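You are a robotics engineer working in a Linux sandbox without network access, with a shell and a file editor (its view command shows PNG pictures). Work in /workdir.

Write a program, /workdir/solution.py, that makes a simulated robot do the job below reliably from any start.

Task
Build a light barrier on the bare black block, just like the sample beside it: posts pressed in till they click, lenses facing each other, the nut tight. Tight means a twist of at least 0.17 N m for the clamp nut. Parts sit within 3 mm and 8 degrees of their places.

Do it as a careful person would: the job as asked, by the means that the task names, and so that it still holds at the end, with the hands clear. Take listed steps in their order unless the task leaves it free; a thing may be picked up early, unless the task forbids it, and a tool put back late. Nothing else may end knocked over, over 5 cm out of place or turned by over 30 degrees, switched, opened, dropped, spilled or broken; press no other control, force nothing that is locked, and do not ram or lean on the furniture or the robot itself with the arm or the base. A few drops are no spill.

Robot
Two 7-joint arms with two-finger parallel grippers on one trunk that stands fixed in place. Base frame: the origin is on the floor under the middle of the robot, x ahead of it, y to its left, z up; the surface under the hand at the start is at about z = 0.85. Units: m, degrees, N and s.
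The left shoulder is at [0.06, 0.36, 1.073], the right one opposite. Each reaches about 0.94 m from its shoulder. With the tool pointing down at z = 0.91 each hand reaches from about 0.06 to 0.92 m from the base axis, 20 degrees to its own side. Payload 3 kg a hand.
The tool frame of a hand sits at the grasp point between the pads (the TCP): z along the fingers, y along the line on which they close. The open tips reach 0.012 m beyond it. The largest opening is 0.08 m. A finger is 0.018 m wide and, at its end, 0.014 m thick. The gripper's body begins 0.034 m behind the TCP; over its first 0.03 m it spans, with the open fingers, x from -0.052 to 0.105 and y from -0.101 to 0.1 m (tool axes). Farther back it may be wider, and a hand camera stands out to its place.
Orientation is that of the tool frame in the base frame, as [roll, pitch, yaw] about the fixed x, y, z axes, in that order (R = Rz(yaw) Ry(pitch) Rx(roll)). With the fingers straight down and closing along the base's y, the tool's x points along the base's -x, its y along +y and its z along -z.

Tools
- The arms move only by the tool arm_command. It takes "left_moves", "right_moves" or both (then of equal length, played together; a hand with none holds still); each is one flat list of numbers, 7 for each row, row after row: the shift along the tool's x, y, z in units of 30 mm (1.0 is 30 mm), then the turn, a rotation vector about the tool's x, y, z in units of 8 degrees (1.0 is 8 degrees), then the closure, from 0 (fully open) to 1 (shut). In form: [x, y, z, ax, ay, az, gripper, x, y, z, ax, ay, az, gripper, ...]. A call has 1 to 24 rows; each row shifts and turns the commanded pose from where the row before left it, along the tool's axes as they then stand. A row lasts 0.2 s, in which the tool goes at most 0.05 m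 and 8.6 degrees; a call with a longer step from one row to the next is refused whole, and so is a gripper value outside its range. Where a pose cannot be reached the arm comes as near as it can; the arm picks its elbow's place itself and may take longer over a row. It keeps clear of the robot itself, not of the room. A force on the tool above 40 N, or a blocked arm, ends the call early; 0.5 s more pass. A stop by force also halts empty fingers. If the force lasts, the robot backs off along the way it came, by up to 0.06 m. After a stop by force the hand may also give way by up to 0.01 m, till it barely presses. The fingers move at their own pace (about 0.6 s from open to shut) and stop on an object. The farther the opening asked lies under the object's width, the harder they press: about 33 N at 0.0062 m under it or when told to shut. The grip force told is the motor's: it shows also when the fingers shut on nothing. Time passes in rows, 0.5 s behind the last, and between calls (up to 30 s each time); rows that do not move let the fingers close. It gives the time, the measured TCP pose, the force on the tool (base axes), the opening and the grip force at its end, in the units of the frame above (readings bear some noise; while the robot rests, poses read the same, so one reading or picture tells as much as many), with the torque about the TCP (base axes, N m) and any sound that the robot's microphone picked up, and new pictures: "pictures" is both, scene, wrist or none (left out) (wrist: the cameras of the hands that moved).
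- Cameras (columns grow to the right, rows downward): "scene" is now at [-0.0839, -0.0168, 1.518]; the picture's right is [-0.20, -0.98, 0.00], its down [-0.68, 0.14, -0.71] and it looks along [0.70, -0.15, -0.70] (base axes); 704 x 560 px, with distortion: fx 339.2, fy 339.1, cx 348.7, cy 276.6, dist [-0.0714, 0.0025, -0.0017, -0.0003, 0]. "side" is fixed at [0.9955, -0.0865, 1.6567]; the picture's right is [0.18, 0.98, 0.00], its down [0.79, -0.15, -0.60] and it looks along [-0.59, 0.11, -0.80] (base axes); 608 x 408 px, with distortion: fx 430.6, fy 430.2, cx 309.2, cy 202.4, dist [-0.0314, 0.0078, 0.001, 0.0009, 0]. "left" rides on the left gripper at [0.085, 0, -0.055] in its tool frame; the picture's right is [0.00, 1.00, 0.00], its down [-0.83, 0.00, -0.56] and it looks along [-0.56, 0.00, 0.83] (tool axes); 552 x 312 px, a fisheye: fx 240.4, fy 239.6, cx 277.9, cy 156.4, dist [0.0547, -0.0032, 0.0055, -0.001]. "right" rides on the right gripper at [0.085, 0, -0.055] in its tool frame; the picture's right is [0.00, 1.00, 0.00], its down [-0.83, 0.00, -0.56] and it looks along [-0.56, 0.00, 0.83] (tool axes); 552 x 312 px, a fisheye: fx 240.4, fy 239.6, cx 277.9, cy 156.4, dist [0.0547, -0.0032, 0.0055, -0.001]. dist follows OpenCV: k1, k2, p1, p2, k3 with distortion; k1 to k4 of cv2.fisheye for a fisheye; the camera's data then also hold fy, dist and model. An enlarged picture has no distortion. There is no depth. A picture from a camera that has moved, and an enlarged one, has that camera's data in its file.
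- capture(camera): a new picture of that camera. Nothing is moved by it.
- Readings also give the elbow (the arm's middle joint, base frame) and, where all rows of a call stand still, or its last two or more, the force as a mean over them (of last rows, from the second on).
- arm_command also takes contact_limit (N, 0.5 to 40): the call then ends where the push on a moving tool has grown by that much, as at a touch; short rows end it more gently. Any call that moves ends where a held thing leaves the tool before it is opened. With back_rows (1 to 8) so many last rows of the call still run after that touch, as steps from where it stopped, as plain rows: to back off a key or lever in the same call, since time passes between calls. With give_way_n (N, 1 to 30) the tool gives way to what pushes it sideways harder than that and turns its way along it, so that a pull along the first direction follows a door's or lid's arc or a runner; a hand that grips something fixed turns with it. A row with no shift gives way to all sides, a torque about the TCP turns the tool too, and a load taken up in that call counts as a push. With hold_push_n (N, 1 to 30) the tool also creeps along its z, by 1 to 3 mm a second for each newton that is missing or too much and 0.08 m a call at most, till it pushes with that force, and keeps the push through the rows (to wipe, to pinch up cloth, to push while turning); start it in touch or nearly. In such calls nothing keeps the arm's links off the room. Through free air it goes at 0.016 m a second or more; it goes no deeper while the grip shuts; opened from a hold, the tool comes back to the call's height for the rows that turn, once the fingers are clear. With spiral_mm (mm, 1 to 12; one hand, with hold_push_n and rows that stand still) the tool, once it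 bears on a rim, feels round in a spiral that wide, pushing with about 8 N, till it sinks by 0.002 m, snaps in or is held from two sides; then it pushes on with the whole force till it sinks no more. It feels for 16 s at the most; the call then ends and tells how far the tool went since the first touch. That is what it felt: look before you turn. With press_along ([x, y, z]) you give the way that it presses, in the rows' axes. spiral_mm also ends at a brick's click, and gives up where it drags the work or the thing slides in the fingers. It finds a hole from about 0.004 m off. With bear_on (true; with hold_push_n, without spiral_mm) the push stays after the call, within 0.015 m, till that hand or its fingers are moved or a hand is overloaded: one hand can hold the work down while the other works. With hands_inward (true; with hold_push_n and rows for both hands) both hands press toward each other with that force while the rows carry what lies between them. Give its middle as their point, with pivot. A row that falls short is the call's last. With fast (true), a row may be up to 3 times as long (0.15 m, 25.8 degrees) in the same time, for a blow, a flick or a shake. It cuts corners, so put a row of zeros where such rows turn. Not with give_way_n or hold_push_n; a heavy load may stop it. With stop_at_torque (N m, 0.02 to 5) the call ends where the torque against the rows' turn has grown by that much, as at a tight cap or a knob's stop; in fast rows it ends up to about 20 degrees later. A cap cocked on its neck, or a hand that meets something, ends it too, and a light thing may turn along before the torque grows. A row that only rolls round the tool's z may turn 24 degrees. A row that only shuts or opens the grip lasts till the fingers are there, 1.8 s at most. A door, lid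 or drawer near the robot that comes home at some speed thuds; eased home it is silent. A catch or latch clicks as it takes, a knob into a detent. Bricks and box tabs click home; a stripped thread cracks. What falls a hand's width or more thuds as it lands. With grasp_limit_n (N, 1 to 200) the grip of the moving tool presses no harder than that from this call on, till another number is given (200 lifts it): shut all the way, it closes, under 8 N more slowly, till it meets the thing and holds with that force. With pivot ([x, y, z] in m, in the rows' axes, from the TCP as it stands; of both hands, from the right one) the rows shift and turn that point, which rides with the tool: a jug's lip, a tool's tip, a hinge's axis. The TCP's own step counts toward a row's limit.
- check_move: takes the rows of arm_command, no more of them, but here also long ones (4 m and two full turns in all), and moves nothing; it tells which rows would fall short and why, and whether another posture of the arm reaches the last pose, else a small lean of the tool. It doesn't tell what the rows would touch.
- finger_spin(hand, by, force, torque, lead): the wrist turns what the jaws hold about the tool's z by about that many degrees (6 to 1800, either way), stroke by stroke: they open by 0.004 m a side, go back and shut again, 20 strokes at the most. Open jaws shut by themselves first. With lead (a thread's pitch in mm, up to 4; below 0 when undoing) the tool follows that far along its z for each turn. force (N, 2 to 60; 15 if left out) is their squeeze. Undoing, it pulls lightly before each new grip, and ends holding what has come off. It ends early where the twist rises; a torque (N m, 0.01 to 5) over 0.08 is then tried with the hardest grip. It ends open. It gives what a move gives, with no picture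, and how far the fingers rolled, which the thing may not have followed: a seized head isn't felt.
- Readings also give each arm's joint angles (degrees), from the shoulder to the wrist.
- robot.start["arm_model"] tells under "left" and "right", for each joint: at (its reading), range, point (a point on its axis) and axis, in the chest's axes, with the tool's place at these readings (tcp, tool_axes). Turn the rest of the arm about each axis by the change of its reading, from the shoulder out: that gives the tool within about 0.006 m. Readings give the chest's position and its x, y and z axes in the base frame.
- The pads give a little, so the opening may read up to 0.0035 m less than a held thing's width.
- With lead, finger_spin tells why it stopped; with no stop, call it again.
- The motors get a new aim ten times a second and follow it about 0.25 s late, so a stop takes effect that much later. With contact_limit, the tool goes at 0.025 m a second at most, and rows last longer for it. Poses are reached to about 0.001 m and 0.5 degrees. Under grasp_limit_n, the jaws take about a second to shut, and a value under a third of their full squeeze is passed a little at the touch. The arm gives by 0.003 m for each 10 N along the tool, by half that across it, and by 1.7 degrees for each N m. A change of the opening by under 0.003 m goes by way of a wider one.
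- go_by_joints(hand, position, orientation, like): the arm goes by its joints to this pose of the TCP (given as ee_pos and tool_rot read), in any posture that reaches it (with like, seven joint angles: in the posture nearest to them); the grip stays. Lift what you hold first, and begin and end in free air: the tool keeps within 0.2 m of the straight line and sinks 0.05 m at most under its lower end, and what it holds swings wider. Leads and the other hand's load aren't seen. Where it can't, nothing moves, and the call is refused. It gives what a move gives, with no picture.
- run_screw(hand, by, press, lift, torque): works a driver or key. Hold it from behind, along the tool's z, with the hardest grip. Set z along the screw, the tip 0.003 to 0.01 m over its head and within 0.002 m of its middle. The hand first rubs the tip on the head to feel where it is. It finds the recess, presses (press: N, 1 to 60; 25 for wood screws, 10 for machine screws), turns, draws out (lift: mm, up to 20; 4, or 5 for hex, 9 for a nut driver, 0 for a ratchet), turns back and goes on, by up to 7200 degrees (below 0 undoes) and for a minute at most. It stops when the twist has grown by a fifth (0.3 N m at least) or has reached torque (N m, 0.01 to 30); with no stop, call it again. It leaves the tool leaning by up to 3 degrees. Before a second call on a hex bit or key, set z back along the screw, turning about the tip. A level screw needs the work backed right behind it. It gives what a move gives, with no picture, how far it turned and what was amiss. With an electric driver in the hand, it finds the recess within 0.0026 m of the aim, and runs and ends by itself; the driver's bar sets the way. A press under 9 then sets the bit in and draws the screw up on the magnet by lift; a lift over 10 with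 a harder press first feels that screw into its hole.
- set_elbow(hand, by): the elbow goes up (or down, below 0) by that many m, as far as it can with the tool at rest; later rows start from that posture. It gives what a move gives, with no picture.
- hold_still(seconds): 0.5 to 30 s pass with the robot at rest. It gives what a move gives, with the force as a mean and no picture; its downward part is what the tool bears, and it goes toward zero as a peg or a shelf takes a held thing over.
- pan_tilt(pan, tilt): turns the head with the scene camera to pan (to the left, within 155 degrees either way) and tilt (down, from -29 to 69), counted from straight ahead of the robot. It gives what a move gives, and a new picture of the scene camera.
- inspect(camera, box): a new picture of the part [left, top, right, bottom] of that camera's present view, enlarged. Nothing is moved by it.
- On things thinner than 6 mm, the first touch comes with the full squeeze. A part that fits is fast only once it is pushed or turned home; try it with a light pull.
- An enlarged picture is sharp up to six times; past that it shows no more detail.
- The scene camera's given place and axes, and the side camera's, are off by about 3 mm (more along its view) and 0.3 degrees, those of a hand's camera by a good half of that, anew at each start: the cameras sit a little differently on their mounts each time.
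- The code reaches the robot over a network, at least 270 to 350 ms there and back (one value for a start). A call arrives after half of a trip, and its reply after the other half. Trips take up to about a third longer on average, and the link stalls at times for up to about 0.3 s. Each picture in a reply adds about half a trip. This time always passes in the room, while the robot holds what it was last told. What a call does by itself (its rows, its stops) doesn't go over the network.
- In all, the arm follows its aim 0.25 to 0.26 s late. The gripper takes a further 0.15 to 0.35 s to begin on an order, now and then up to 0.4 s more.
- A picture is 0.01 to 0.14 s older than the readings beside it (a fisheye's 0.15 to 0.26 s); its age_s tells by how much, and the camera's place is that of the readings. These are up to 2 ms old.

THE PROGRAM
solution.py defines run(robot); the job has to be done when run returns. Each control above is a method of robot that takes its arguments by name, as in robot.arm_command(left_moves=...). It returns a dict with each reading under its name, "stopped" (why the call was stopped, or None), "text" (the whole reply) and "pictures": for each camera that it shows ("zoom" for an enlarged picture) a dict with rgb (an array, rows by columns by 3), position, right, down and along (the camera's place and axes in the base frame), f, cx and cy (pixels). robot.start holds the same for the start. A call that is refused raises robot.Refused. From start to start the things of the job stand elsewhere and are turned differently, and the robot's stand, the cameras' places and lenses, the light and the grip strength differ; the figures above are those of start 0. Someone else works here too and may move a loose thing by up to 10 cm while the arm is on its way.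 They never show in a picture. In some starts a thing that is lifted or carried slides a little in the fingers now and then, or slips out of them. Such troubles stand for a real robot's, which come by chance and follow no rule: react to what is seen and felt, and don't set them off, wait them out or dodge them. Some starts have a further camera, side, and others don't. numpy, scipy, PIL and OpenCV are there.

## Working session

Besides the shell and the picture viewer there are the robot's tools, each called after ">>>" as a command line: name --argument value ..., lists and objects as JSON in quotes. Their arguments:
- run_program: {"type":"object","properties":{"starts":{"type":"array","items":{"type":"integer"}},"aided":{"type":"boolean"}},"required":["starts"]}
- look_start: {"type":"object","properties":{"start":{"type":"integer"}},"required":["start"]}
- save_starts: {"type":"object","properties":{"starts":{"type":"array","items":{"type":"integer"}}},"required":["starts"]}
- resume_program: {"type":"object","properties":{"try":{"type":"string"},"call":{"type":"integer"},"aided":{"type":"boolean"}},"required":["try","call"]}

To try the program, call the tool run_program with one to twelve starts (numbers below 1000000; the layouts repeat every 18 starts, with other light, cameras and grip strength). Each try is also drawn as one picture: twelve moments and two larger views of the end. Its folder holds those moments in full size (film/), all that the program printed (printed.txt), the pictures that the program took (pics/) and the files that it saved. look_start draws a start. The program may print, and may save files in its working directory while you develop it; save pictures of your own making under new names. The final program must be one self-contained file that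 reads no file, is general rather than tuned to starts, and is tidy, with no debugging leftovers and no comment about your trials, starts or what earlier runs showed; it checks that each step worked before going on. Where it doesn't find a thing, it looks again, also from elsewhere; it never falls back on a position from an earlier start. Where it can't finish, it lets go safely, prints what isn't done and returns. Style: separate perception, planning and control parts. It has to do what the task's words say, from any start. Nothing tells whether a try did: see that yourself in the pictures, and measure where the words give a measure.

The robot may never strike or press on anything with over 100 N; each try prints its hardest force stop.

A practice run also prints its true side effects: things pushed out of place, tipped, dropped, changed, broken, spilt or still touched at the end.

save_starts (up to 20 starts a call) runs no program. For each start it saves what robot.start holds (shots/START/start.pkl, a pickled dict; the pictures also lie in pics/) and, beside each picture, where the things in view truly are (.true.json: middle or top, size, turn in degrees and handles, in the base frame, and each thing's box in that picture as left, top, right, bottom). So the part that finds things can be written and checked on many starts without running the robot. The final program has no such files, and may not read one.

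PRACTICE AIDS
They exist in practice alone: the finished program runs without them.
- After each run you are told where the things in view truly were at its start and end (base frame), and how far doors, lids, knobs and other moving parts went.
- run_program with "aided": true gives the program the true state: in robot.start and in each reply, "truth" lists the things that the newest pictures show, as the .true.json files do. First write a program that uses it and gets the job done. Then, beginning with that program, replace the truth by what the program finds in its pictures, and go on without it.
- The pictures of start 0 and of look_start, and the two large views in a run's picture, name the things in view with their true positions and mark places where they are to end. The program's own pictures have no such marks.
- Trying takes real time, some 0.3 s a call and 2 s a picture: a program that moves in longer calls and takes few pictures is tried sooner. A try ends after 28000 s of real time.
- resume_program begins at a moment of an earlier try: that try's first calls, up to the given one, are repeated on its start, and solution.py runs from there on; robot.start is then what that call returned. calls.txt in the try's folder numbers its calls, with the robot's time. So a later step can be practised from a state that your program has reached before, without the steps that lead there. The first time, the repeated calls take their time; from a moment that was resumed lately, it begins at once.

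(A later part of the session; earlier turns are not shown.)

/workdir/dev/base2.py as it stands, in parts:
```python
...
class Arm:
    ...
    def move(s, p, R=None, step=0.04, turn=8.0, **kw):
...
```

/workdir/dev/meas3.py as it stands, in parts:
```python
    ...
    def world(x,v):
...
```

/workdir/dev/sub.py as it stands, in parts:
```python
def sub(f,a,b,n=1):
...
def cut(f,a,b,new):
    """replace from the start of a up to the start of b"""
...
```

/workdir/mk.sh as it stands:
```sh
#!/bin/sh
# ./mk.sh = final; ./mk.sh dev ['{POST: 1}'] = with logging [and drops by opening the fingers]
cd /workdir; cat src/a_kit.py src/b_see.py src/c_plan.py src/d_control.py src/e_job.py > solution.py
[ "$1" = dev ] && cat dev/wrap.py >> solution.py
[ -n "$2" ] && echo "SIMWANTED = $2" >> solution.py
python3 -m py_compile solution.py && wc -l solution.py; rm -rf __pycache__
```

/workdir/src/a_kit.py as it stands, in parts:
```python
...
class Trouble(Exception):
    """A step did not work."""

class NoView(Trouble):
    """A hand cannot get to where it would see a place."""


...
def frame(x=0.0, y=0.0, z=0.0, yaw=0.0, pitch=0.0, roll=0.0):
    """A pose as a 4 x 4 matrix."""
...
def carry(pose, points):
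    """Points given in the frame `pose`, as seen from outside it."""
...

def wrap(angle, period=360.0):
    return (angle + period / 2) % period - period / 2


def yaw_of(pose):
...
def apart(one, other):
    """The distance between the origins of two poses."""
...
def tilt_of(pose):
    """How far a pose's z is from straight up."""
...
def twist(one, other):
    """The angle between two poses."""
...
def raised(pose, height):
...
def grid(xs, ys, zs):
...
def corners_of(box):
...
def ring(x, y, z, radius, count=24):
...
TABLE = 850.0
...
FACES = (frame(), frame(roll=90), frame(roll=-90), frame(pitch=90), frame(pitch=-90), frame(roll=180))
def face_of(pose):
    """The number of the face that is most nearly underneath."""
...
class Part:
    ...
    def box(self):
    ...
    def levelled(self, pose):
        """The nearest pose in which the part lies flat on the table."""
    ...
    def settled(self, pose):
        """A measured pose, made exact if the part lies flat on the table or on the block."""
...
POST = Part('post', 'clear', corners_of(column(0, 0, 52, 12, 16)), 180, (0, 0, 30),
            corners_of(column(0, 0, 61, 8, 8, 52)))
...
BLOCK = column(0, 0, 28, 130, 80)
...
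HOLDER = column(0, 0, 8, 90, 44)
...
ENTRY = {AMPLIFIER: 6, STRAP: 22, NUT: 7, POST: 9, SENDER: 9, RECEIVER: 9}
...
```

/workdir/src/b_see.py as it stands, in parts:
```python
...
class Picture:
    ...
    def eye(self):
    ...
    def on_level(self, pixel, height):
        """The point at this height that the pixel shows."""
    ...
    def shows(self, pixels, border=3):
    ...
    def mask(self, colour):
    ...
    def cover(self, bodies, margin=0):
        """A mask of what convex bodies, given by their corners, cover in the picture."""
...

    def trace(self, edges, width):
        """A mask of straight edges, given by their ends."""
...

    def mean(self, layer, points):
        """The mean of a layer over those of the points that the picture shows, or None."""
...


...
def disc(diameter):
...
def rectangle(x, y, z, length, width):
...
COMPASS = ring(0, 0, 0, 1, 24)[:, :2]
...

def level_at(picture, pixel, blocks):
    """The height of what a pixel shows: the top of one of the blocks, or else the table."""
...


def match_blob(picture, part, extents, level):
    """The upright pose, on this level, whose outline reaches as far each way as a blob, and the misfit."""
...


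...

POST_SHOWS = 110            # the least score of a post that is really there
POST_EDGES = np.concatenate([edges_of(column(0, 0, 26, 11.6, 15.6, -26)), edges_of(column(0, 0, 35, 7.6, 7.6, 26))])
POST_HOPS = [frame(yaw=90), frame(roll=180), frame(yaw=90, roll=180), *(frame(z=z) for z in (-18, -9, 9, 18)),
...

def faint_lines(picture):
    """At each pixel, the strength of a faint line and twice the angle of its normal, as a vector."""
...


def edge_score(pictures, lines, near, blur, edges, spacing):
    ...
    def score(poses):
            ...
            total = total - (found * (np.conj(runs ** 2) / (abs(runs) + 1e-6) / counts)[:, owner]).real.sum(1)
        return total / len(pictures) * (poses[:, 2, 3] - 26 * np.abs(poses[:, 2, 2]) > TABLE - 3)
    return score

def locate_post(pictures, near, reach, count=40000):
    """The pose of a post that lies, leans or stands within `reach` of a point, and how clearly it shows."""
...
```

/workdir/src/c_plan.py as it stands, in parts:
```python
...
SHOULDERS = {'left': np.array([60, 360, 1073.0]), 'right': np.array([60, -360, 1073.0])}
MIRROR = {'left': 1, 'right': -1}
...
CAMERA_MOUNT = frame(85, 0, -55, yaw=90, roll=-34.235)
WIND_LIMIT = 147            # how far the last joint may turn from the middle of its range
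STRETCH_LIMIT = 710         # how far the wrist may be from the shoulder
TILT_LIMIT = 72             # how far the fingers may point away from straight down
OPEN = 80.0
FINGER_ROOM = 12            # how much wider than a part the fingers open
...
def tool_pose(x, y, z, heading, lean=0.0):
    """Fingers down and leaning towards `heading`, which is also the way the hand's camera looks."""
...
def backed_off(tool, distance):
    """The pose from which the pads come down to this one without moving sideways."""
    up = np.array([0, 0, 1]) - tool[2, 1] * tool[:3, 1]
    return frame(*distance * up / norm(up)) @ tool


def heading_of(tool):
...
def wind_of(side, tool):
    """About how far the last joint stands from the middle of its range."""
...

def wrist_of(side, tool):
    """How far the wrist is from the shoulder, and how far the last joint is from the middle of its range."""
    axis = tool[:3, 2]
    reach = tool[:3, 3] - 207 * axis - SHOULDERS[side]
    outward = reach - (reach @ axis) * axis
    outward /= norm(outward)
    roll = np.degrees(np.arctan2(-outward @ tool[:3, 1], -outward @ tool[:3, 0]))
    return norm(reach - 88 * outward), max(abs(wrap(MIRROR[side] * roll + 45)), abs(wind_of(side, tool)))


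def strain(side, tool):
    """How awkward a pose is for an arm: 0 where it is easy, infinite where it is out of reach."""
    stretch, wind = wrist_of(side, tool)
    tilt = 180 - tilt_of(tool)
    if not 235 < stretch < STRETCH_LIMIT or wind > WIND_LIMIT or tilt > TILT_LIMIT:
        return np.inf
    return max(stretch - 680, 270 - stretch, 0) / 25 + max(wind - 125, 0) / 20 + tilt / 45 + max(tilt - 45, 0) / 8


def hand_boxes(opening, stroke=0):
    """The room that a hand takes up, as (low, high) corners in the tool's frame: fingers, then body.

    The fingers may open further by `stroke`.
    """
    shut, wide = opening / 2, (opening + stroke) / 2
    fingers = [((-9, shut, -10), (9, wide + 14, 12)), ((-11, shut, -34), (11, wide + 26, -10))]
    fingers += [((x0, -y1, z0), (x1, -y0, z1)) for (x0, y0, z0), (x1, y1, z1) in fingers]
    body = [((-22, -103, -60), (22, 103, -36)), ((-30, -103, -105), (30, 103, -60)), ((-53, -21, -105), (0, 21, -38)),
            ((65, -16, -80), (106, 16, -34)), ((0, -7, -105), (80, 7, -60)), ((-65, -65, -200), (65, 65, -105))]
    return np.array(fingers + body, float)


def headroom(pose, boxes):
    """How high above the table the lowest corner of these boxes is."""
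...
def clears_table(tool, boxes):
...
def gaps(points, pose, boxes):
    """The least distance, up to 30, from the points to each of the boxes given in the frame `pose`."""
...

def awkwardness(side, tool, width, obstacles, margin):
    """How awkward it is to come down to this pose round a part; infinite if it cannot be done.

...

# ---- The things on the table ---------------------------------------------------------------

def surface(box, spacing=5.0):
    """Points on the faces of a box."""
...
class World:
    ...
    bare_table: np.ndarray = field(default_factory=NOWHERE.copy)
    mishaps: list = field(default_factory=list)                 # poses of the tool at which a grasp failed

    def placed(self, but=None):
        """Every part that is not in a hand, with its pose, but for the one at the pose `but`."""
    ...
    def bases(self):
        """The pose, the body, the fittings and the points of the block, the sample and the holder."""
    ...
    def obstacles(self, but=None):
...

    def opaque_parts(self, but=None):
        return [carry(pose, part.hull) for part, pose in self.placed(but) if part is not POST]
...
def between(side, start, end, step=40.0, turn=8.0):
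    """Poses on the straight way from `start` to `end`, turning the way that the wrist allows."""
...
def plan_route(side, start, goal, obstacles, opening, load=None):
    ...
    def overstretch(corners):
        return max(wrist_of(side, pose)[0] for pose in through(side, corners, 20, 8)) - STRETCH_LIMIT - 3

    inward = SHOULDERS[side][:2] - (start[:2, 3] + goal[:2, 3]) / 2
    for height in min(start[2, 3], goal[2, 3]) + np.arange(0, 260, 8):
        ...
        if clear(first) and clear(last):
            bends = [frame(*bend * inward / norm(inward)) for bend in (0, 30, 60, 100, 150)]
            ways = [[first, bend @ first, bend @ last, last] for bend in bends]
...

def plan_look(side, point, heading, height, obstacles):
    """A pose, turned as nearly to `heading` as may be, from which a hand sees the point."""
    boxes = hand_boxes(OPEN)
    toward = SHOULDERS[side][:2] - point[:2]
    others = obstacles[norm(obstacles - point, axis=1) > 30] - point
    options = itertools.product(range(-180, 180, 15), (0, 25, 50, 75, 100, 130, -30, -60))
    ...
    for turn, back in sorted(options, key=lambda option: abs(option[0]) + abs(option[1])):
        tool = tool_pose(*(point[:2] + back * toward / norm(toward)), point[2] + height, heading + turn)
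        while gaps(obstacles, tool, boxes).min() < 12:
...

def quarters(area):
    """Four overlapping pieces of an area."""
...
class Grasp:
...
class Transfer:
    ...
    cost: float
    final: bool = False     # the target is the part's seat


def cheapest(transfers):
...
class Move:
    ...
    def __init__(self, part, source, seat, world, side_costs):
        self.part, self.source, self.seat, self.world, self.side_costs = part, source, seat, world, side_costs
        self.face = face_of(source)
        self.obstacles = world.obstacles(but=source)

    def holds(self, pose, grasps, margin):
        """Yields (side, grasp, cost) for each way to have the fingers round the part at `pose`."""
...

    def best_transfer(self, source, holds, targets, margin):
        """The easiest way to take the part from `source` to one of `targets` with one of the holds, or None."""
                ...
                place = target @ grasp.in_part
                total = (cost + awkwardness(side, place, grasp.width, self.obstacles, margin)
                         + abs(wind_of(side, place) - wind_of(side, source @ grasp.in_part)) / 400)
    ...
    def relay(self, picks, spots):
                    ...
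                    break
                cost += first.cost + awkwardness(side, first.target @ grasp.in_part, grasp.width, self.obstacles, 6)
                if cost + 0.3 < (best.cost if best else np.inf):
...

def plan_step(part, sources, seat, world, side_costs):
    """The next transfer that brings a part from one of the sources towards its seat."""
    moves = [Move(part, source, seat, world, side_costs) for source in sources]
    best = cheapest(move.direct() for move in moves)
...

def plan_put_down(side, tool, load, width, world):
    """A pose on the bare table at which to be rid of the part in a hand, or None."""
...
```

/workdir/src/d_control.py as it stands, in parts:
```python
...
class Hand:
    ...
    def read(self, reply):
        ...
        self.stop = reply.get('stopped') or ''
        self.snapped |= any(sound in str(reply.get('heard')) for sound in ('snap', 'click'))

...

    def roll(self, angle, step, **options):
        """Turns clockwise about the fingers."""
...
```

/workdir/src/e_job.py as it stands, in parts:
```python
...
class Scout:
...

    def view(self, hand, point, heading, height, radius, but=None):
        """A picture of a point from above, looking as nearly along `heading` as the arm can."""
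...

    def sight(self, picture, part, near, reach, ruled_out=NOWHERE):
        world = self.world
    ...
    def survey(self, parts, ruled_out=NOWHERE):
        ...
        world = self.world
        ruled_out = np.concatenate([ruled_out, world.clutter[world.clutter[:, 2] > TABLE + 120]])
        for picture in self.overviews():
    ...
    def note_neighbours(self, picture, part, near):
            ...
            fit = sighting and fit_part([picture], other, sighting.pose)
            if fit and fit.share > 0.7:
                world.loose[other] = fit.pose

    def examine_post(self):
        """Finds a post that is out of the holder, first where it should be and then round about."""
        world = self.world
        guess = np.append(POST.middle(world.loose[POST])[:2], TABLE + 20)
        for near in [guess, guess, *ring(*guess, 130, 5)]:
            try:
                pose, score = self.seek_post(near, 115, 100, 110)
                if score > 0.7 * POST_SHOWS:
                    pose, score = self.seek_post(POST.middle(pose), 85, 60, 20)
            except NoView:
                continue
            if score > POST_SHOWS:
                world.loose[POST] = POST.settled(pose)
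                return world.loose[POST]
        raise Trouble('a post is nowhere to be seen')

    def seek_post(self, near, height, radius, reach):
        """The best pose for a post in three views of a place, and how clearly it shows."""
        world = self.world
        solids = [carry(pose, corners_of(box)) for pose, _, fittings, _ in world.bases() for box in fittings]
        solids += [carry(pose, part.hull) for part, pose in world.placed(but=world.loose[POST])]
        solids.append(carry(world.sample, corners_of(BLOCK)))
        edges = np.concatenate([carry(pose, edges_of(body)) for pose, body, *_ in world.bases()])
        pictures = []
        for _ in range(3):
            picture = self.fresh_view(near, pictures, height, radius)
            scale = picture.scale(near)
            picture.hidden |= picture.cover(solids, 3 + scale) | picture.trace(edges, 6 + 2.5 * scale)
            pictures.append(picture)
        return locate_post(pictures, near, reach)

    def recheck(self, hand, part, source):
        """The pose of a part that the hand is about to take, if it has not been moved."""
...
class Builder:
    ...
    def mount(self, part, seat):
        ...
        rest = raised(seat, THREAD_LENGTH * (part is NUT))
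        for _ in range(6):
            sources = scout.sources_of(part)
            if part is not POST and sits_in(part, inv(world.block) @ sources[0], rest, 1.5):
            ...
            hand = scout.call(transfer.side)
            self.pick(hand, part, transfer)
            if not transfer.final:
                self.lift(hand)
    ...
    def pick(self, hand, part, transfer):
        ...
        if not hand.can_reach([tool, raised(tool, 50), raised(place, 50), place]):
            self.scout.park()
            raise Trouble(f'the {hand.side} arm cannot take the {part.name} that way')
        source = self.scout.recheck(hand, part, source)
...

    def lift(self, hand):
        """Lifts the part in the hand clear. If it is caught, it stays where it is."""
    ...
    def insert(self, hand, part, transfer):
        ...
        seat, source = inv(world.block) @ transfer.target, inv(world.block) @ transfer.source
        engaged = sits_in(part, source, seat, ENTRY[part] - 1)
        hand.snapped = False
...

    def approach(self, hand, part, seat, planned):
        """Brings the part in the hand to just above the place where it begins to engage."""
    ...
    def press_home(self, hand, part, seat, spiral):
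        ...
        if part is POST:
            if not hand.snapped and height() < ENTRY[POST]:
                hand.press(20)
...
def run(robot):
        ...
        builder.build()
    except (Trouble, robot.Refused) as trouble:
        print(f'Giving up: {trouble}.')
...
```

View /workdir/pics/a.png

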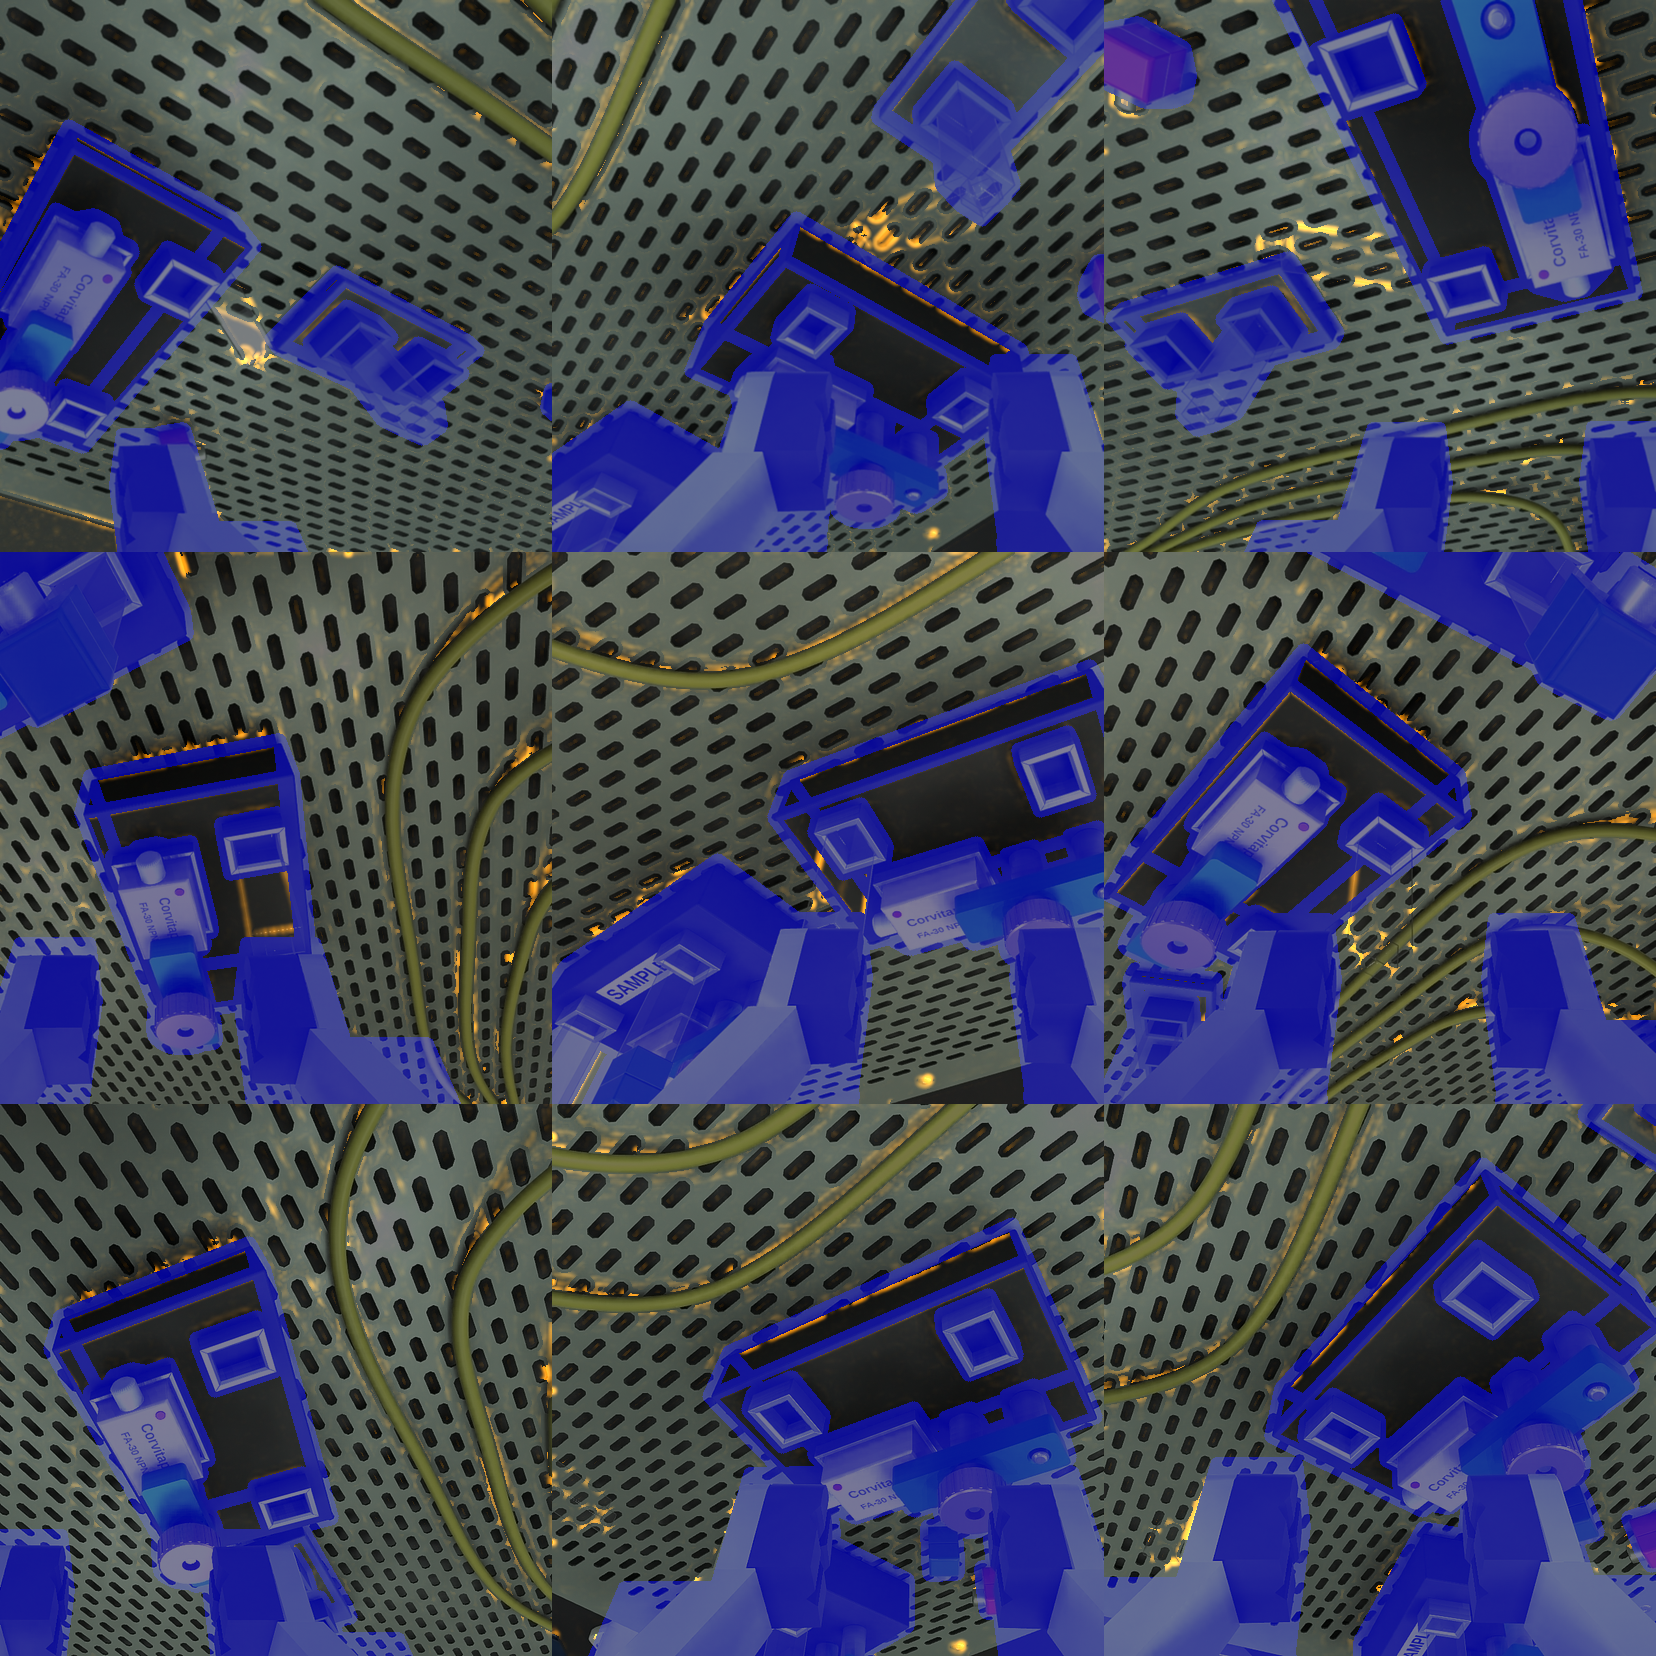

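```bash
cd /workdir && cp -r src old/src_022 && cat dev/sub.py && cat dev/t_plan.py
```

```text
def sub(f,a,b,n=1):
    f='/workdir/src/'+f if '/' not in f else f
    s=open(f).read(); assert s.count(a)>=1,(f,a); assert n==0 or s.count(a)==n,(f,a,s.count(a)); open(f,'w').write(s.replace(a,b))
def cut(f,a,b,new):
    """replace from the start of a up to the start of b"""
    f='/workdir/src/'+f if '/' not in f else f
    s=open(f).read(); assert s.count(a)==1,(f,a,s.count(a)); i=s.index(a); j=s.index(b,i+1); open(f,'w').write(s[:i]+new+s[j:])
import os; os.environ.setdefault('SRC','a_kit b_see c_plan')
from off import *
def truth0(s):
    import json
    T={}
    for f in glob.glob(f'/workdir/shots/{s%18}/pics/*.true.json')+glob.glob(f'/workdir/shots/{s%18}/*.true.json'):
        j=json.load(open(f)); 
        for t in (j if isinstance(j,list) else j.get('things',j.get('truth'))): T.setdefault(t['name'],t)
    return T
def tp(T,n):
    t=T[n]; return frame(t['centre'][0]*1e3,t['centre'][1]*1e3,850,t['yaw'])@frame(x={'fibre amplifier':4.5,'sender head':-3.5,'receiver head':-3.5}.get(n,0))
def world0(s,rng=None):
    T=truth0(s)
    if 'post holder' not in T: T['post holder']=dict(centre=[.778,-.079],yaw=-45)
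    w=World(tp(T,'barrier block'),tp(T,'sample barrier'),tp(T,'post holder'))
    w.design=list(CLAMP)+[(POST,x) for x in POST_SEATS]+list(zip((SENDER,RECEIVER),HEAD_SEATS))
    w.loose={q:tp(T,TNAME[q]) for q in COLOURED_PARTS}
    c=np.array(T['seat cable plug']['centre'][:2])*1e3; n=np.array([1,1])/2**.5
    g=grid(range(200,950,12),range(-350,350,12),[850]); d=(c-g[:,:2])@n
    hull=cv2.convexHull(np.float32([P[:2,3] for P in [w.block,w.sample,w.holder,*w.loose.values()]]))
    w.bare_table=np.array([p for p,dd in zip(g,d) if 170<dd<345 and cv2.pointPolygonTest(hull,(float(p[0]),float(p[1])),True)>-25])
    w.c=c
    if os.path.exists(f'/tmp/table{s%18}.pkl'): w.clutter,w.bare_table=pickle.load(open(f'/tmp/table{s%18}.pkl','rb'))
    else: w.bare_table=g[(d>170)&(d<345)&((c-g[:,:2])@[n[0],-n[1]]<130)]
    return w
def desc(part,p):
    G=p.grasp; T=p.target@G.in_part
    return f"{part.name[-3:] if 'clamp' in part.name else part.name[:3]} {p.side[0].upper()}{p.cost:.0f}"+(f' l{G.lean}' if G.lean else '')+('' if G.square else ' K' if G.skew else ' X')+('' if p.final else ' REL')+(f' t{180-tilt_of(T):.0f}' if abs(180-tilt_of(T)-abs(G.lean))>1 else '')
def land(part,P):
    P=part.resting(P)
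    for _ in range(400):
        pts=carry(P,part.hull); c=part.middle(P); low=pts[pts[:,2]<TABLE+0.12][:,:2]
        hull=cv2.convexHull(np.float32(low))[:,0]
        if len(hull)>2 and cv2.pointPolygonTest(hull,(float(c[0]),float(c[1])),True)>0: break
        best=None
        for a,b in zip(hull,np.roll(hull,-1,0)):
            t=np.clip((c[:2]-a)@(b-a)/max((b-a)@(b-a),1e-9),0,1); q=a+t*(b-a)
            if best is None or norm(c[:2]-q)<norm(c[:2]-best): best=q
        d=c[:2]-best
        if norm(d)<0.05: break
        d/=norm(d); M=frame(*best,TABLE); Rm=np.eye(4); Rm[:3,:3]=Rotation.from_rotvec(np.array([-d[1],d[0],0])*0.3,degrees=True).as_matrix()
        P=part.resting(M@Rm@inv(M)@P)
    return part.settled(P)
def sim(w,drop=None):
    side='left'; out=[]; t0=time.time()
    for i,(part,seat) in enumerate(w.design):
        if drop and drop[0]==i:
            if part is POST: del w.stocked[0]
            w.loose.pop(part,None); drop[1](w,part,seat)
        for k in range(5):
            if drop and drop[0]!=i: p=None; break
            costs={k:0 if k==side else 1 for k in SHOULDERS}
            srcs=[w.loose[part]] if part in w.loose else [w.holder@x for x in w.stocked]
            try: p=plan_step(part,srcs,raised(w.block@seat,6*(part is NUT)),w,costs)
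            except Trouble: out.append(part.name[:3]+' NONE'); p=None; break
            side=p.side; out.append(desc(part,p)); w.take(part,p.source)
            if p.final: break
            w.loose[part]=land(part,p.target); out[-1]+=f'>f{face_of(w.loose[part])}'
            if not G_moved(p): pass
        else: out.append('LOOP')
        if p is None: w.take(part,w.holder@w.stocked[0] if part is POST and w.stocked else np.eye(4)) if part in w.loose or part is POST else 0
        w.loose.pop(part,None)
        w.mounted.append((part,seat))
        if not drop and (part is NUT or i==6):
            try: sd,st=plan_nut_grip(240 if part is NUT else 39,w,costs); out.append(f'T{sd[0].upper()}{wind_of(sd,st):.0f}')
            except Trouble: out.append('T NONE')
    return out,time.time()-t0
def G_moved(p): return True
def case(s):
    rng=np.random.default_rng(s); w=world0(s); i=[0,1,2,3,4,5,6,3,4][s%9]; info=[]
    def drop(w,part,seat):
        O=w.obstacles(); face=rng.choice({POST:[0,1,2,3,4,1,3],STRAP:[0,1],NUT:[0,3,5,5],AMPLIFIER:[0,1,2,5,4]}.get(part,[0,1,2,4,5]))
        while True:
            P=part.laid(FACES[face],w.block[:2,3]+rng.uniform(-130,130,2),rng.uniform(0,360)); on=np.all(np.abs(carry(inv(w.block),part.middle(P))[:2])<[60,35])
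            if on: P=raised(P,28.3)
            Q=O[O[:,2]>879] if on else O
            if (w.c-P[:2,3])@np.array([1,1])/2**.5<375 and gaps(Q,P,part.box[None]).min()>1.5 and (on or np.any(np.abs(carry(inv(w.block),part.middle(P))[:2])>[65,40])): break
        w.loose[part]=P=part.settled(P); pickle.dump(([(q.name,x) for q,x in w.loose.items()],w.mounted and len(w.mounted),w.stocked),open(f'/tmp/case{s}.pkl','wb')); info.append(f'f{face} gap{gaps(Q,P,part.box[None]).min():.0f}'+' ON'*bool(on))
    return w,i,drop,info
if __name__=='__main__':
    if len(sys.argv)==1:
        for s in range(18):
            out,t=sim(world0(s)); print(s,' | '.join(out),'%.1fs'%t,flush=True)
    else:
        for s in (range(int(sys.argv[1]),int(sys.argv[2])) if sys.argv[1]!='-' else map(int,sys.argv[2:])):
            w,i,drop,info=case(s)
            out,t=sim(w,(i,drop)); print(s,*info,' | '.join(out),'%.0fs'%t,flush=True)
```

```bash
cd /workdir/dev && cat > /tmp/e1.py <<'E'
from sub import *
# ---------------- planning
cut('c_plan.py','def wrist_of(side, tool):','def hand_boxes(','''def wrist_of(side, tool):
    """The way from the shoulder to the wrist, and how far the last joint is from the middle of its range."""
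    axis = tool[:3, 2]
    reach = tool[:3, 3] - 207 * axis - SHOULDERS[side]
    outward = reach - (reach @ axis) * axis
    outward /= norm(outward)
    roll = np.degrees(np.arctan2(-outward @ tool[:3, 1], -outward @ tool[:3, 0]))
    return reach - 88 * outward, max(abs(wrap(MIRROR[side] * roll + 45)), abs(wind_of(side, tool)))


def bend_of(wrist, tool):
    """About how far the fingers point inward from the line of the forearm, with the elbow straight up."""
    stretch = norm(wrist)
    dip = np.arccos((stretch ** 2 + FOREARM ** 2 - UPPER_ARM ** 2) / (2 * stretch * FOREARM))
    outward = np.arctan2(tool[:2, 2] @ wrist[:2] / norm(wrist[:2]), -tool[2, 2])
    return 78 - np.degrees(dip - np.arcsin(wrist[2] / stretch) + outward)


def strain(side, tool):
    """How awkward a pose is for an arm: 0 where it is easy, infinite where it is out of reach."""
    wrist, wind = wrist_of(side, tool)
    stretch, tilt = norm(wrist), 180 - tilt_of(tool)
    if not 235 < stretch < STRETCH_LIMIT or wind > WIND_LIMIT or tilt > TILT_LIMIT:
        return np.inf
    bend = bend_of(wrist, tool)
    if bend < BEND_LIMIT:
        return np.inf
    return (max(stretch - 680, 270 - stretch, 0) / 25 + max(wind - 125, 0) / 20 + max(10 - bend, 0) / 8
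            + tilt / 45 + max(tilt - 45, 0) / 8)


''')
sub('c_plan.py','''WIND_LIMIT = 147            # how far the last joint may turn from the middle of its range
''','''UPPER_ARM, FOREARM = 326.6, 392.8
WIND_LIMIT = 147            # how far the last joint may turn from the middle of its range
BEND_LIMIT = -20            # how far the joint before it may bend back
''')
sub('c_plan.py','''    body = [((-22, -103, -60), (22, 103, -36)), ((-30, -103, -105), (30, 103, -60)), ((-53, -21, -105), (0, 21, -38)),
            ((65, -16, -80), (106, 16, -34)), ((0, -7, -105), (80, 7, -60)), ((-65, -65, -200), (65, 65, -105))]''',
'''    body = [((-22, -103, -60), (22, 103, -36)), ((-30, -103, -105), (30, 103, -60)), ((-53, -21, -105), (0, 21, -38)),
            ((65, -16, -80), (106, 16, -34)), ((0, -7, -105), (80, 7, -60)), ((-65, -65, -295), (65, 65, -105))]''')
cut('c_plan.py','def awkwardness(','# ---- The things on the table','''def awkwardness(side, tool, width, obstacles, margin, stroke=FINGER_ROOM):
    """How awkward it is to come down to this pose round a part; infinite if it cannot be done.

    The fingers would like to keep `margin` away from the obstacles.
    """
    boxes = hand_boxes(width, stroke)
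    if not clears_table(tool, boxes):
        return np.inf
    cost = max(strain(side, tool), strain(side, raised(tool, max(TABLE + 125 - tool[2, 3], 0))))
    leaning = tool[2, 2] > -0.999
    for height in (0, 15, 30, 50) if leaning else (0,):
        if cost == np.inf:
            return cost
        room = gaps(obstacles, backed_off(tool, height), boxes)
        if room[:4].min() < 1.2 or room[4:].min() < 3.5:
            return np.inf
        if height == 0:
            tips, body = headroom(tool, boxes[:4]), min(headroom(tool, boxes[4:]), *room[4:])
            cost += max(3 - tips, 0) / 4 + max(10 - body, 0) / 3 + max(margin - room[:4].min(), 0) ** 2 / 5
    if leaning and norm(obstacles - SHOULDERS[side] - wrist_of(side, tool)[0], axis=1).min() < 100:
        return np.inf
    return cost


''')
sub('c_plan.py','max(wrist_of(side, pose)[0] for pose in through(side, corners, 20, 8))','max(norm(wrist_of(side, pose)[0]) for pose in through(side, corners, 20, 8))')
sub('c_plan.py','# poses of the tool at which a grasp failed','# poses of the tool at which a step failed')
sub('c_plan.py','''    def opaque_parts(self''','''    def controller(self):
        """Points on top of the controller."""
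        return self.clutter[self.clutter[:, 2] > TABLE + 120]

    def opaque_parts(self''')
cut('c_plan.py','def plan_look(','def quarters(','''def viewpoints(side, point, heading, height, obstacles):
    """Yields (tool, cost) for the poses, turned by steps from `heading`, from which a hand sees a point."""
    boxes = hand_boxes(OPEN)
    toward = SHOULDERS[side][:2] - point[:2]
    others = obstacles[norm(obstacles - point, axis=1) > 30] - point
    for turn, back in itertools.product(range(-180, 180, 15), (0, 25, 50, 75, 100, 130, -30, -60)):
        tool = tool_pose(*(point[:2] + back * toward / norm(toward)), point[2] + height, heading + turn)
        while gaps(obstacles, tool, boxes).min() < 12:
            tool = raised(tool, 8)
        camera = tool @ CAMERA_MOUNT
        right, down, ahead = carry(inv(camera), point)
        if (abs(right) < 0.5 * ahead and -0.3 < down / ahead < 0.33
                and max(strain(side, tool), strain(side, raised(tool, 30))) < np.inf):
            sight = unit(camera[:3, 3] - point)
            depth = others @ sight
            blocking = np.sum((depth > 0) & (norm(others - depth[:, None] * sight, axis=1) < 12))
            yield tool, abs(back) + 100 * bool(blocking) + min(blocking, 60)


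def best_view(side, views):
    tool, _ = min(views, key=lambda view: view[1], default=(None, None))
    if tool is None:
        raise NoView(f'the {side} hand cannot get a view')
    return tool


def plan_look(side, point, heading, height, obstacles):
    """A pose, turned as nearly to `heading` as may be, from which a hand sees the point."""
    return best_view(side, ((tool, cost + abs(wrap(heading_of(tool) - heading)))
                            for tool, cost in viewpoints(side, point, heading, height, obstacles)))


def plan_fresh_look(side, now, point, height, obstacles, pictures):
    """A pose, not far for the wrist from `now`, from which a hand sees a point otherwise than in the pictures."""
    def staleness(tool):
        sight = unit((tool @ CAMERA_MOUNT)[:3, 3] - point)
        return 400 * max([0.7 - norm(sight - unit(picture.eye - point)) for picture in pictures] + [0])

    def effort(tool):
        return abs(wind_of(side, tool) - wind_of(side, now)) / 10 + abs(wind_of(side, tool)) / 8

    return best_view(side, ((tool, cost + staleness(tool) + effort(tool))
                            for tool, cost in viewpoints(side, point, heading_of(now), height, obstacles)))


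def search_places(world, middle):
    """Places on the table round a point, in widening rings. The inner ones come twice."""
    inner = [middle, *ring(*middle, 110, 6)]
    table = np.concatenate([world.bare_table, *(carry(pose, points) for pose, *_, points in world.bases())])
    return [place for place in [middle, *inner, *ring(*middle, 220, 11), *inner]
            if norm((table - place)[:, :2], axis=1).min() < 60
            and norm((world.controller() - place)[:, :2], axis=1).min(initial=99) > 50]


''')
sub('a_kit.py','''def wrap(angle''','''def unit(vector):
    return vector / norm(vector)


def wrap(angle''')
sub('c_plan.py','''    up = np.array([0, 0, 1]) - tool[2, 1] * tool[:3, 1]
    return frame(*distance * up / norm(up)) @ tool''','''    return frame(*distance * unit([0, 0, 1] - tool[2, 1] * tool[:3, 1])) @ tool''')
sub('c_plan.py','''    inward = SHOULDERS[side][:2] - (start[:2, 3] + goal[:2, 3]) / 2''','''    inward = unit(SHOULDERS[side][:2] - (start[:2, 3] + goal[:2, 3]) / 2)''')
sub('c_plan.py','frame(*bend * inward / norm(inward))','frame(*bend * inward)')
sub('c_plan.py','''    toward = SHOULDERS[side][:2] - point[:2]
''','''    inward = unit(SHOULDERS[side][:2] - point[:2])
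''')
sub('c_plan.py','back * toward / norm(toward)','back * inward')
sub('c_plan.py','''    final: bool = False     # the target is the part's seat
''','''    final: bool = False     # the target is the part's seat
    dragged: bool = False   # the fingers stay shut and draw the part along under their tips
''')
cut('c_plan.py','    def holds(self, pose','    def best_transfer','''    def cost_at(self, side, tool, width, margin, stroke=FINGER_ROOM):
        """How awkward a pose is, and all the more if it has failed before."""
        cost = awkwardness(side, tool, width, self.obstacles, margin, stroke)
        if cost < np.inf:
            cost += 4 * sum(apart(tool, other) < 15 and twist(tool, other) < 25 for other in self.world.mishaps) ** 2
        return cost

    def holds(self, pose, grasps, margin):
        """Yields (side, grasp, cost) for each way to have the fingers round the part at `pose`."""
        for grasp, (side, side_cost) in itertools.product(grasps, self.side_costs.items()):
            cost = side_cost + grasp.cost + self.cost_at(side, pose @ grasp.in_part, grasp.width, margin)
            if cost < np.inf:
                yield side, grasp, cost

''')
sub('c_plan.py','total = (cost + awkwardness(side, place, grasp.width, self.obstacles, margin)','total = (cost + self.cost_at(side, place, grasp.width, margin)')
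sub('c_plan.py','cost += first.cost + awkwardness(side, first.target @ grasp.in_part, grasp.width, self.obstacles, 6)','cost += first.cost + self.cost_at(side, first.target @ grasp.in_part, grasp.width, 6)')
cut('c_plan.py','''

def plan_step(''','def plan_put_down','''
    def ways_out(self):
        """Yields (shift, cost) for the ways to slide the part, on its level, to where it can be grasped."""
        part, source = self.part, self.source
        plain = [grasp for grasp in grasps_of(part, self.face) if not grasp.skew and abs(grasp.lean) < 10][:150]
        bottom = carry(source, part.hull)[:, 2].min()
        walls, core = self.obstacles[self.obstacles[:, 2] > bottom + 2.5], part.box[None] + [[1.5], [-1.5]]
        for direction in carry(frame(yaw=self.yaw), COMPASS[::2] @ np.eye(2, 3)):
            for length in range(5, 81, 5):
                target = frame(*length * direction) @ source
                borne = bottom < TABLE + 20 or on_block(part.middle(target), self.world.block, 8)
                if not borne or gaps(walls, target, core).min() == 0:
                    break
                if length in (15, 30, 45, 60, 80):
                    holds = itertools.islice(self.holds(target, plain, 8), 20)
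                    yield length * direction, length / 25 + min((cost for *_, cost in holds), default=np.inf)

    def touches(self):
        """Yields (side, tool, cost) for the ways to set the shut fingertips on top of the part."""
        part, source = self.part, self.source
        middle, body = part.middle(source), carry(source, surface([part.corners.min(0), part.corners.max(0)]))
        spots = carry(source, part.centre + 0.4 * np.ptp(part.corners, axis=0) * grid(*[(-1, 0, 1)] * 3))
        for spot, turn in itertools.product(spots[spots[:, 2] > middle[2] + 1], range(0, 360, 30)):
            top = body[norm((body - spot)[:, :2], axis=1) < 15, 2].max()
            tool = tool_pose(*spot[:2], top + 12, self.yaw + turn)
            for side, side_cost in self.side_costs.items():
                cost = side_cost + norm((spot - middle)[:2]) / 6 + self.cost_at(side, tool, 0, 4, 0)
                if cost < np.inf:
                    yield side, tool, cost

    def drag(self):
        """A way to draw the part out of a tight spot, or None."""
        touches, best = sorted(self.touches(), key=lambda touch: touch[2]), None
        for (shift, rest), (side, tool, cost) in itertools.product(self.ways_out() if touches else (), touches):
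            if cost + rest < (best.cost if best else np.inf):
                way = [frame(*share * shift) @ tool for share in np.linspace(0, 1, int(norm(shift) / 15) + 2)[1:]]
                cost += rest + max(self.cost_at(side, pose, 0, 4, 0) for pose in way)
                if cost < (best.cost if best else np.inf):
                    touch = Grasp(inv(self.source) @ tool, 0, 0, 0, False, False)
                    best = Transfer(side, touch, self.source, frame(*shift) @ self.source, cost, dragged=True)
        return best


def plan_step(part, sources, seat, world, side_costs):
    """The next transfer that brings a part from one of the sources towards its seat."""
    moves = [Move(part, source, seat, world, side_costs) for source in sources]
    best = cheapest(move.direct() for move in moves)
    if best is None or best.cost > 11:
        detour = cheapest(move.detour() for move in moves)
        best = detour if best is None or detour and detour.cost + 2 < best.cost else best
    if best is None or best.cost > 30:
        best = cheapest(move.drag() for move in moves) or best
    if best is None:
        raise Trouble(f'there is no way to take hold of the {part.name}')
    return best


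''')
sub('c_plan.py','''        self.face = face_of(source)
''','''        self.face = face_of(source)
        self.yaw = yaw_of(part.levelled(source) @ inv(FACES[self.face]))
''')
sub('c_plan.py',"carry(frame(yaw=self.yaw), COMPASS[::2] @ np.eye(2, 3))","carry(frame(yaw=self.yaw), ring(0, 0, 0, 1, 12))")
# ---------------- perception
cut('b_see.py','def level_at(','def match_blob','''def on_block(point, block, inset=0):
    return np.all(np.abs(carry(inv(block), point)[:2]) < BLOCK[1, :2] - inset)


def level_at(picture, pixel, blocks):
    """The height of what a pixel shows: the top of one of the blocks, or else the table."""
    point = picture.on_level(pixel, TABLE + BLOCK[1, 2])
    return point[2] if any(on_block(point, block) for block in blocks) else TABLE


''')
cut('b_see.py','    def trace(self','    def mean(self','')
sub('b_see.py','''        return total / len(pictures) * (poses[:, 2, 3] - 26 * np.abs(poses[:, 2, 2]) > TABLE - 3)
''','''        lowest = poses[:, 2, 3] - 26 * np.abs(poses[:, 2, 2]) - TABLE
        return total / len(pictures) * ((lowest > -3) & (lowest < 58))
''')
sub('b_see.py','''def faint_lines(picture):''','''def hide_other_lines(picture, near, solids, plain_tops):
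    """Hides the cables and the convex `solids` with their shadows, but for the `plain_tops` of some."""
    scale = picture.scale(near)
    walls = picture.cover([body for body, _ in plain_tops], 3 + 3 * scale)
    walls[picture.cover([top for _, top in plain_tops]) > 0] = 0
    cables = cv2.dilate(picture.mask('yellow'), disc(4 + 6 * scale))
    picture.hidden |= walls | cables | picture.cover(solids, 3 + scale)


def faint_lines(picture):''')
E
python3 /tmp/e1.py && grep -n "trace\|fresh_heading\|plan_look" ../src/*.py
```

```text
Traceback (most recent call last):
  File "/tmp/e1.py", line 1, in <module>
    from sub import *
ModuleNotFoundError: No module named 'sub'
```

```bash
cd /workdir/dev && cat > /tmp/e2.py <<'E'
from sub import *
cut('b_see.py','def hide_other_lines','def faint_lines','''def hide_other_lines(picture, near, solids, slabs):
    """Hides the cables, the convex `solids` and the walls of the `slabs`, which are (pose, box) pairs."""
    scale = picture.scale(near)
    walls = picture.cover([carry(pose, corners_of(box)) for pose, box in slabs], 3 + 3 * scale)
    tops = picture.cover([carry(pose, rectangle(0, 0, box[1, 2], *2 * box[1, :2] - 6)) for pose, box in slabs])
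    cables = cv2.dilate(picture.mask('yellow'), disc(4 + 6 * scale))
    picture.hidden |= walls & ~tops | cables | picture.cover(solids, 3 + scale)


''')
sub('a_kit.py','''class NoView(Trouble):''','''class Hopeless(Exception):
    """A step did not work, and there is no sense in trying it again."""


class NoView(Trouble):''')
sub('c_plan.py','''    def opaque_parts(self''','''    def solids(self, but):
        """The corners of the parts, the fittings, the sample, and the controller with its plugs."""
        solids = [carry(pose, corners_of(box)) for pose, _, fittings, _ in self.bases() for box in fittings]
        solids += [carry(pose, part.hull) for part, pose in self.placed(but)]
        solids.append(carry(self.sample, corners_of(BLOCK + [[-2, -2, 0], [2, 2, 0]])))
        surround = np.concatenate([ring(0, 0, 0, 25, 8), ring(0, 0, -95, 65, 8), ring(0, 0, -130, 65, 8)])
        return solids + [(self.controller()[:, None] + surround).reshape(-1, 3)] * bool(len(self.controller()))

    def opaque_parts(self''')
cut('e_job.py','    def view(self','    def sight(self','''    def look_from(self, hand, tool, point, radius, but=None):
        hand.travel(tool, self.world.obstacles())
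        if hand.opening < OPEN and not hand.load:
            hand.release(OPEN)
        return self.look(hand, point, radius, but)

    def view(self, hand, point, heading, height, radius):
        """A picture of a point from above, looking as nearly along `heading` as the arm can."""
        return self.look_from(hand, plan_look(hand.side, point, heading, height, self.world.obstacles()), point, radius)

    def fresh_view(self, point, earlier, height, radius, but=None):
        """A picture of a point from another side than the `earlier` ones."""
        hand = self.hand_for(point)
        tool = plan_fresh_look(hand.side, hand.aim, point, height, self.world.obstacles(), earlier[-3:])
        return self.look_from(hand, tool, point, radius, but)

''')
sub('e_job.py','world.clutter[world.clutter[:, 2] > TABLE + 120]','world.controller()')
sub('e_job.py','if fit and fit.share > 0.7:','if fit and fit.share > (0.45 if apart(fit.pose, world.loose[other]) > 10 else 0.7):')
cut('e_job.py','    def examine_post(self):','    def recheck(','''    def examine_post(self):
        """Finds a post that is out of the holder, first where it should be and then round about."""
        world = self.world
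        for place in search_places(world, np.append(POST.middle(world.loose[POST])[:2], TABLE + 25)):
            with contextlib.suppress(NoView):
                pose, score = self.seek_post(place, 110, 100, 100)
                for _ in range(3):
                    if score < POST_MAY_SHOW:
                        break
                    place = POST.middle(pose)
                    pose, score = self.seek_post(place, 85, 60, 20)
                    if norm(POST.middle(pose) - place) < 15:
                        if score > POST_SHOWS:
                            world.loose[POST] = POST.settled(pose)
                            return world.loose[POST]
                        break
        raise Hopeless('a post is nowhere to be seen')

    def seek_post(self, near, height, radius, reach):
        """The best pose for a post in views of a place from all round, and how clearly it shows."""
        world = self.world
        pictures = []
        for _ in range(4):
            pictures.append(self.fresh_view(near, pictures, height, radius))
            self.note_neighbours(pictures[-1], POST, near)
        for picture in pictures:
            hide_other_lines(picture, near, world.solids(but=world.loose[POST]),
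                             [(world.block, BLOCK), (world.holder, HOLDER)])
        return locate_post(pictures, near, reach)

''')
sub('b_see.py','''POST_SHOWS = 110            # the least score of a post that is really there
''','''POST_MAY_SHOW = 45          # the least score that is worth a closer look
POST_SHOWS = 100            # the least score, from near by, of a post that is really there
''')
sub('e_job.py','except (Trouble, robot.Refused) as trouble:','except (Trouble, Hopeless, robot.Refused) as trouble:')
sub('e_job.py','''        for _ in range(6):
            sources''','''        for _ in range(8):
            sources''')
sub('e_job.py','''            self.pick(hand, part, transfer)
''','''            if transfer.dragged:
                self.drag(hand, part, transfer)
                continue
            self.pick(hand, part, transfer)
''')
sub('e_job.py','''            self.scout.park()
            raise Trouble(f'the {hand.side} arm''','''            world.mishaps.append(place)
            self.scout.park()
            raise Trouble(f'the {hand.side} arm''')
sub('e_job.py','''    def lift(self, hand):''','''    def drag(self, hand, part, transfer):
        """Draws a part along under the shut fingertips."""
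        tool = transfer.source @ transfer.grasp.in_part
        self.world.mishaps.append(tool)
        hand.opening = 0
        hand.travel(raised(tool, 20), self.world.obstacles())
        if not hand.feel_to(raised(tool, 2)):
            raise Trouble(f'the fingers met something on their way to the {part.name}')
        hand.settle(raised(tool, 2), 0.8)
        hand.press(4)
        hand.wipe((transfer.target - transfer.source)[:3, 3], 4)
        self.world.loose[part] = transfer.target
        hand.withdraw()

    def lift(self, hand):''')
cut('e_job.py','''        engaged = sits_in(part, source''','''    def approach(''','''        planned = transfer.target @ transfer.grasp.in_part
        engaged = sits_in(part, source, seat, ENTRY[part] - 1)
        hand.snapped = False
        for spiral in (2, 2, 4, 6):
            if not engaged:
                self.lift(hand)
                self.approach(hand, part, seat, planned)
            if self.press_home(hand, part, seat, spiral):
                hand.release()
                if part is not POST:
                    world.loose[part] = world.block @ seat
                hand.withdraw()
                return
            if hand.hindered:
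                break
            engaged = False
        world.mishaps.append(planned)
        self.lift(hand)
        raise Trouble(f'the {part.name} does not go into its seat')

''')
sub('e_job.py','if not hand.snapped and height() < ENTRY[POST]:','if not hand.snapped and not hand.hindered and height() < ENTRY[POST]:')
sub('d_control.py','''        self.snapped |=''','''        self.hindered = any(words in reply.get('text', '') for words in ('leant on', 'was blocked', 'out of reach'))
        self.snapped |=''')
sub('d_control.py','''    def roll(self''','''    def wipe(self, shift, force):
        """Moves sideways while pressing down."""
        self.follow(between(self.side, self.aim, frame(*shift) @ self.aim, 3), hold_push_n=force)

    def roll(self''')
E
PYTHONPATH=. python3 /tmp/e1.py && PYTHONPATH=. python3 /tmp/e2.py && cd .. && ./mk.sh dev && cd dev && timeout 400 python3 t_plan.py | cut -c1-150
```

```text
2431 solution.py
0 amp L4 | rap L3 | nut L3 | TL120 | pos L2 | pos R3 | sen R4 | rec R2 | TR-10 6.3s
1 amp L4 | rap R5 | nut R3 | TR-110 | pos R2 | pos R2 | sen R2 | rec R9 X REL>f0 | rec R3 | TR80 16.9s
2 amp L6 | rap L3 | nut L3 | TL100 | pos R3 | pos R1 | sen R3 | rec R7 l15 | TR-90 10.1s
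3 amp L3 | rap L3 | nut L3 | TL110 | pos L1 | pos L1 | sen R4 | rec R3 | TR60 4.2s
4 amp R12 l-22 | rap R7 | nut R3 | TR-110 | pos R2 | pos R2 | sen R3 | rec R4 | TR30 27.3s
5 amp R4 | rap R4 | nut R3 | TR-120 | pos R2 | pos R1 | sen R2 | rec R3 | TR-90 5.4s
6 amp L25 l15 X REL>f0 | amp R14 l-35 | rap R4 | nut R6 l8 | TR-120 | pos R3 | pos R2 | sen R4 | rec R7 l15 | TR-100 69.6s
7 amp L5 | rap L3 | nut L3 | TL100 | pos L2 | pos R5 l15 | sen R18 l-29 K REL>f0 | sen L4 | rec R6 REL>f0 | rec L4 | TR70 30.7s
8 amp L6 REL>f0 | amp L3 | rap L7 | nut L3 | TL100 | pos L2 | pos L1 | sen R5 REL>f0 | sen R3 | rec R9 l-22 | TR90 61.8s
9 amp L4 | rap L7 | nut L3 | TL100 | pos L2 | pos L4 l-8 | sen L5 | rec L5 REL>f0 | rec L3 | TL80 37.1s
10 amp L10 l-43 | rap L6 | nut L3 | TL130 | pos L2 | pos R2 | sen R4 | rec R3 | TR-10 17.0s
11 amp L3 | rap R5 | nut R3 | TR-110 | pos R1 | pos R1 | sen R6 l15 | rec R3 | TR-100 7.7s
12 amp L3 | rap L7 | nut L4 l8 | TL100 | pos R3 | pos R1 | sen R2 | rec R6 l-22 | TR50 14.4s
13 amp L3 | rap L4 | nut L3 | TL100 | pos R3 | pos R1 | sen R5 l-8 | rec R2 | TR-120 8.5s
14 amp L4 | rap L3 | nut L4 | TL100 | pos R3 | pos R2 | sen R3 | rec R6 | TR80 10.8s
15 amp R11 l-22 | rap R5 | nut R3 | TR-100 | pos R2 | pos R1 | sen R3 | rec R7 l22 | TR70 11.5s
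16 amp L12 l-29 | rap L6 l8 | nut L3 | TL140 | pos L2 | pos R2 | sen R3 | rec R3 | TR-10 37.9s
```

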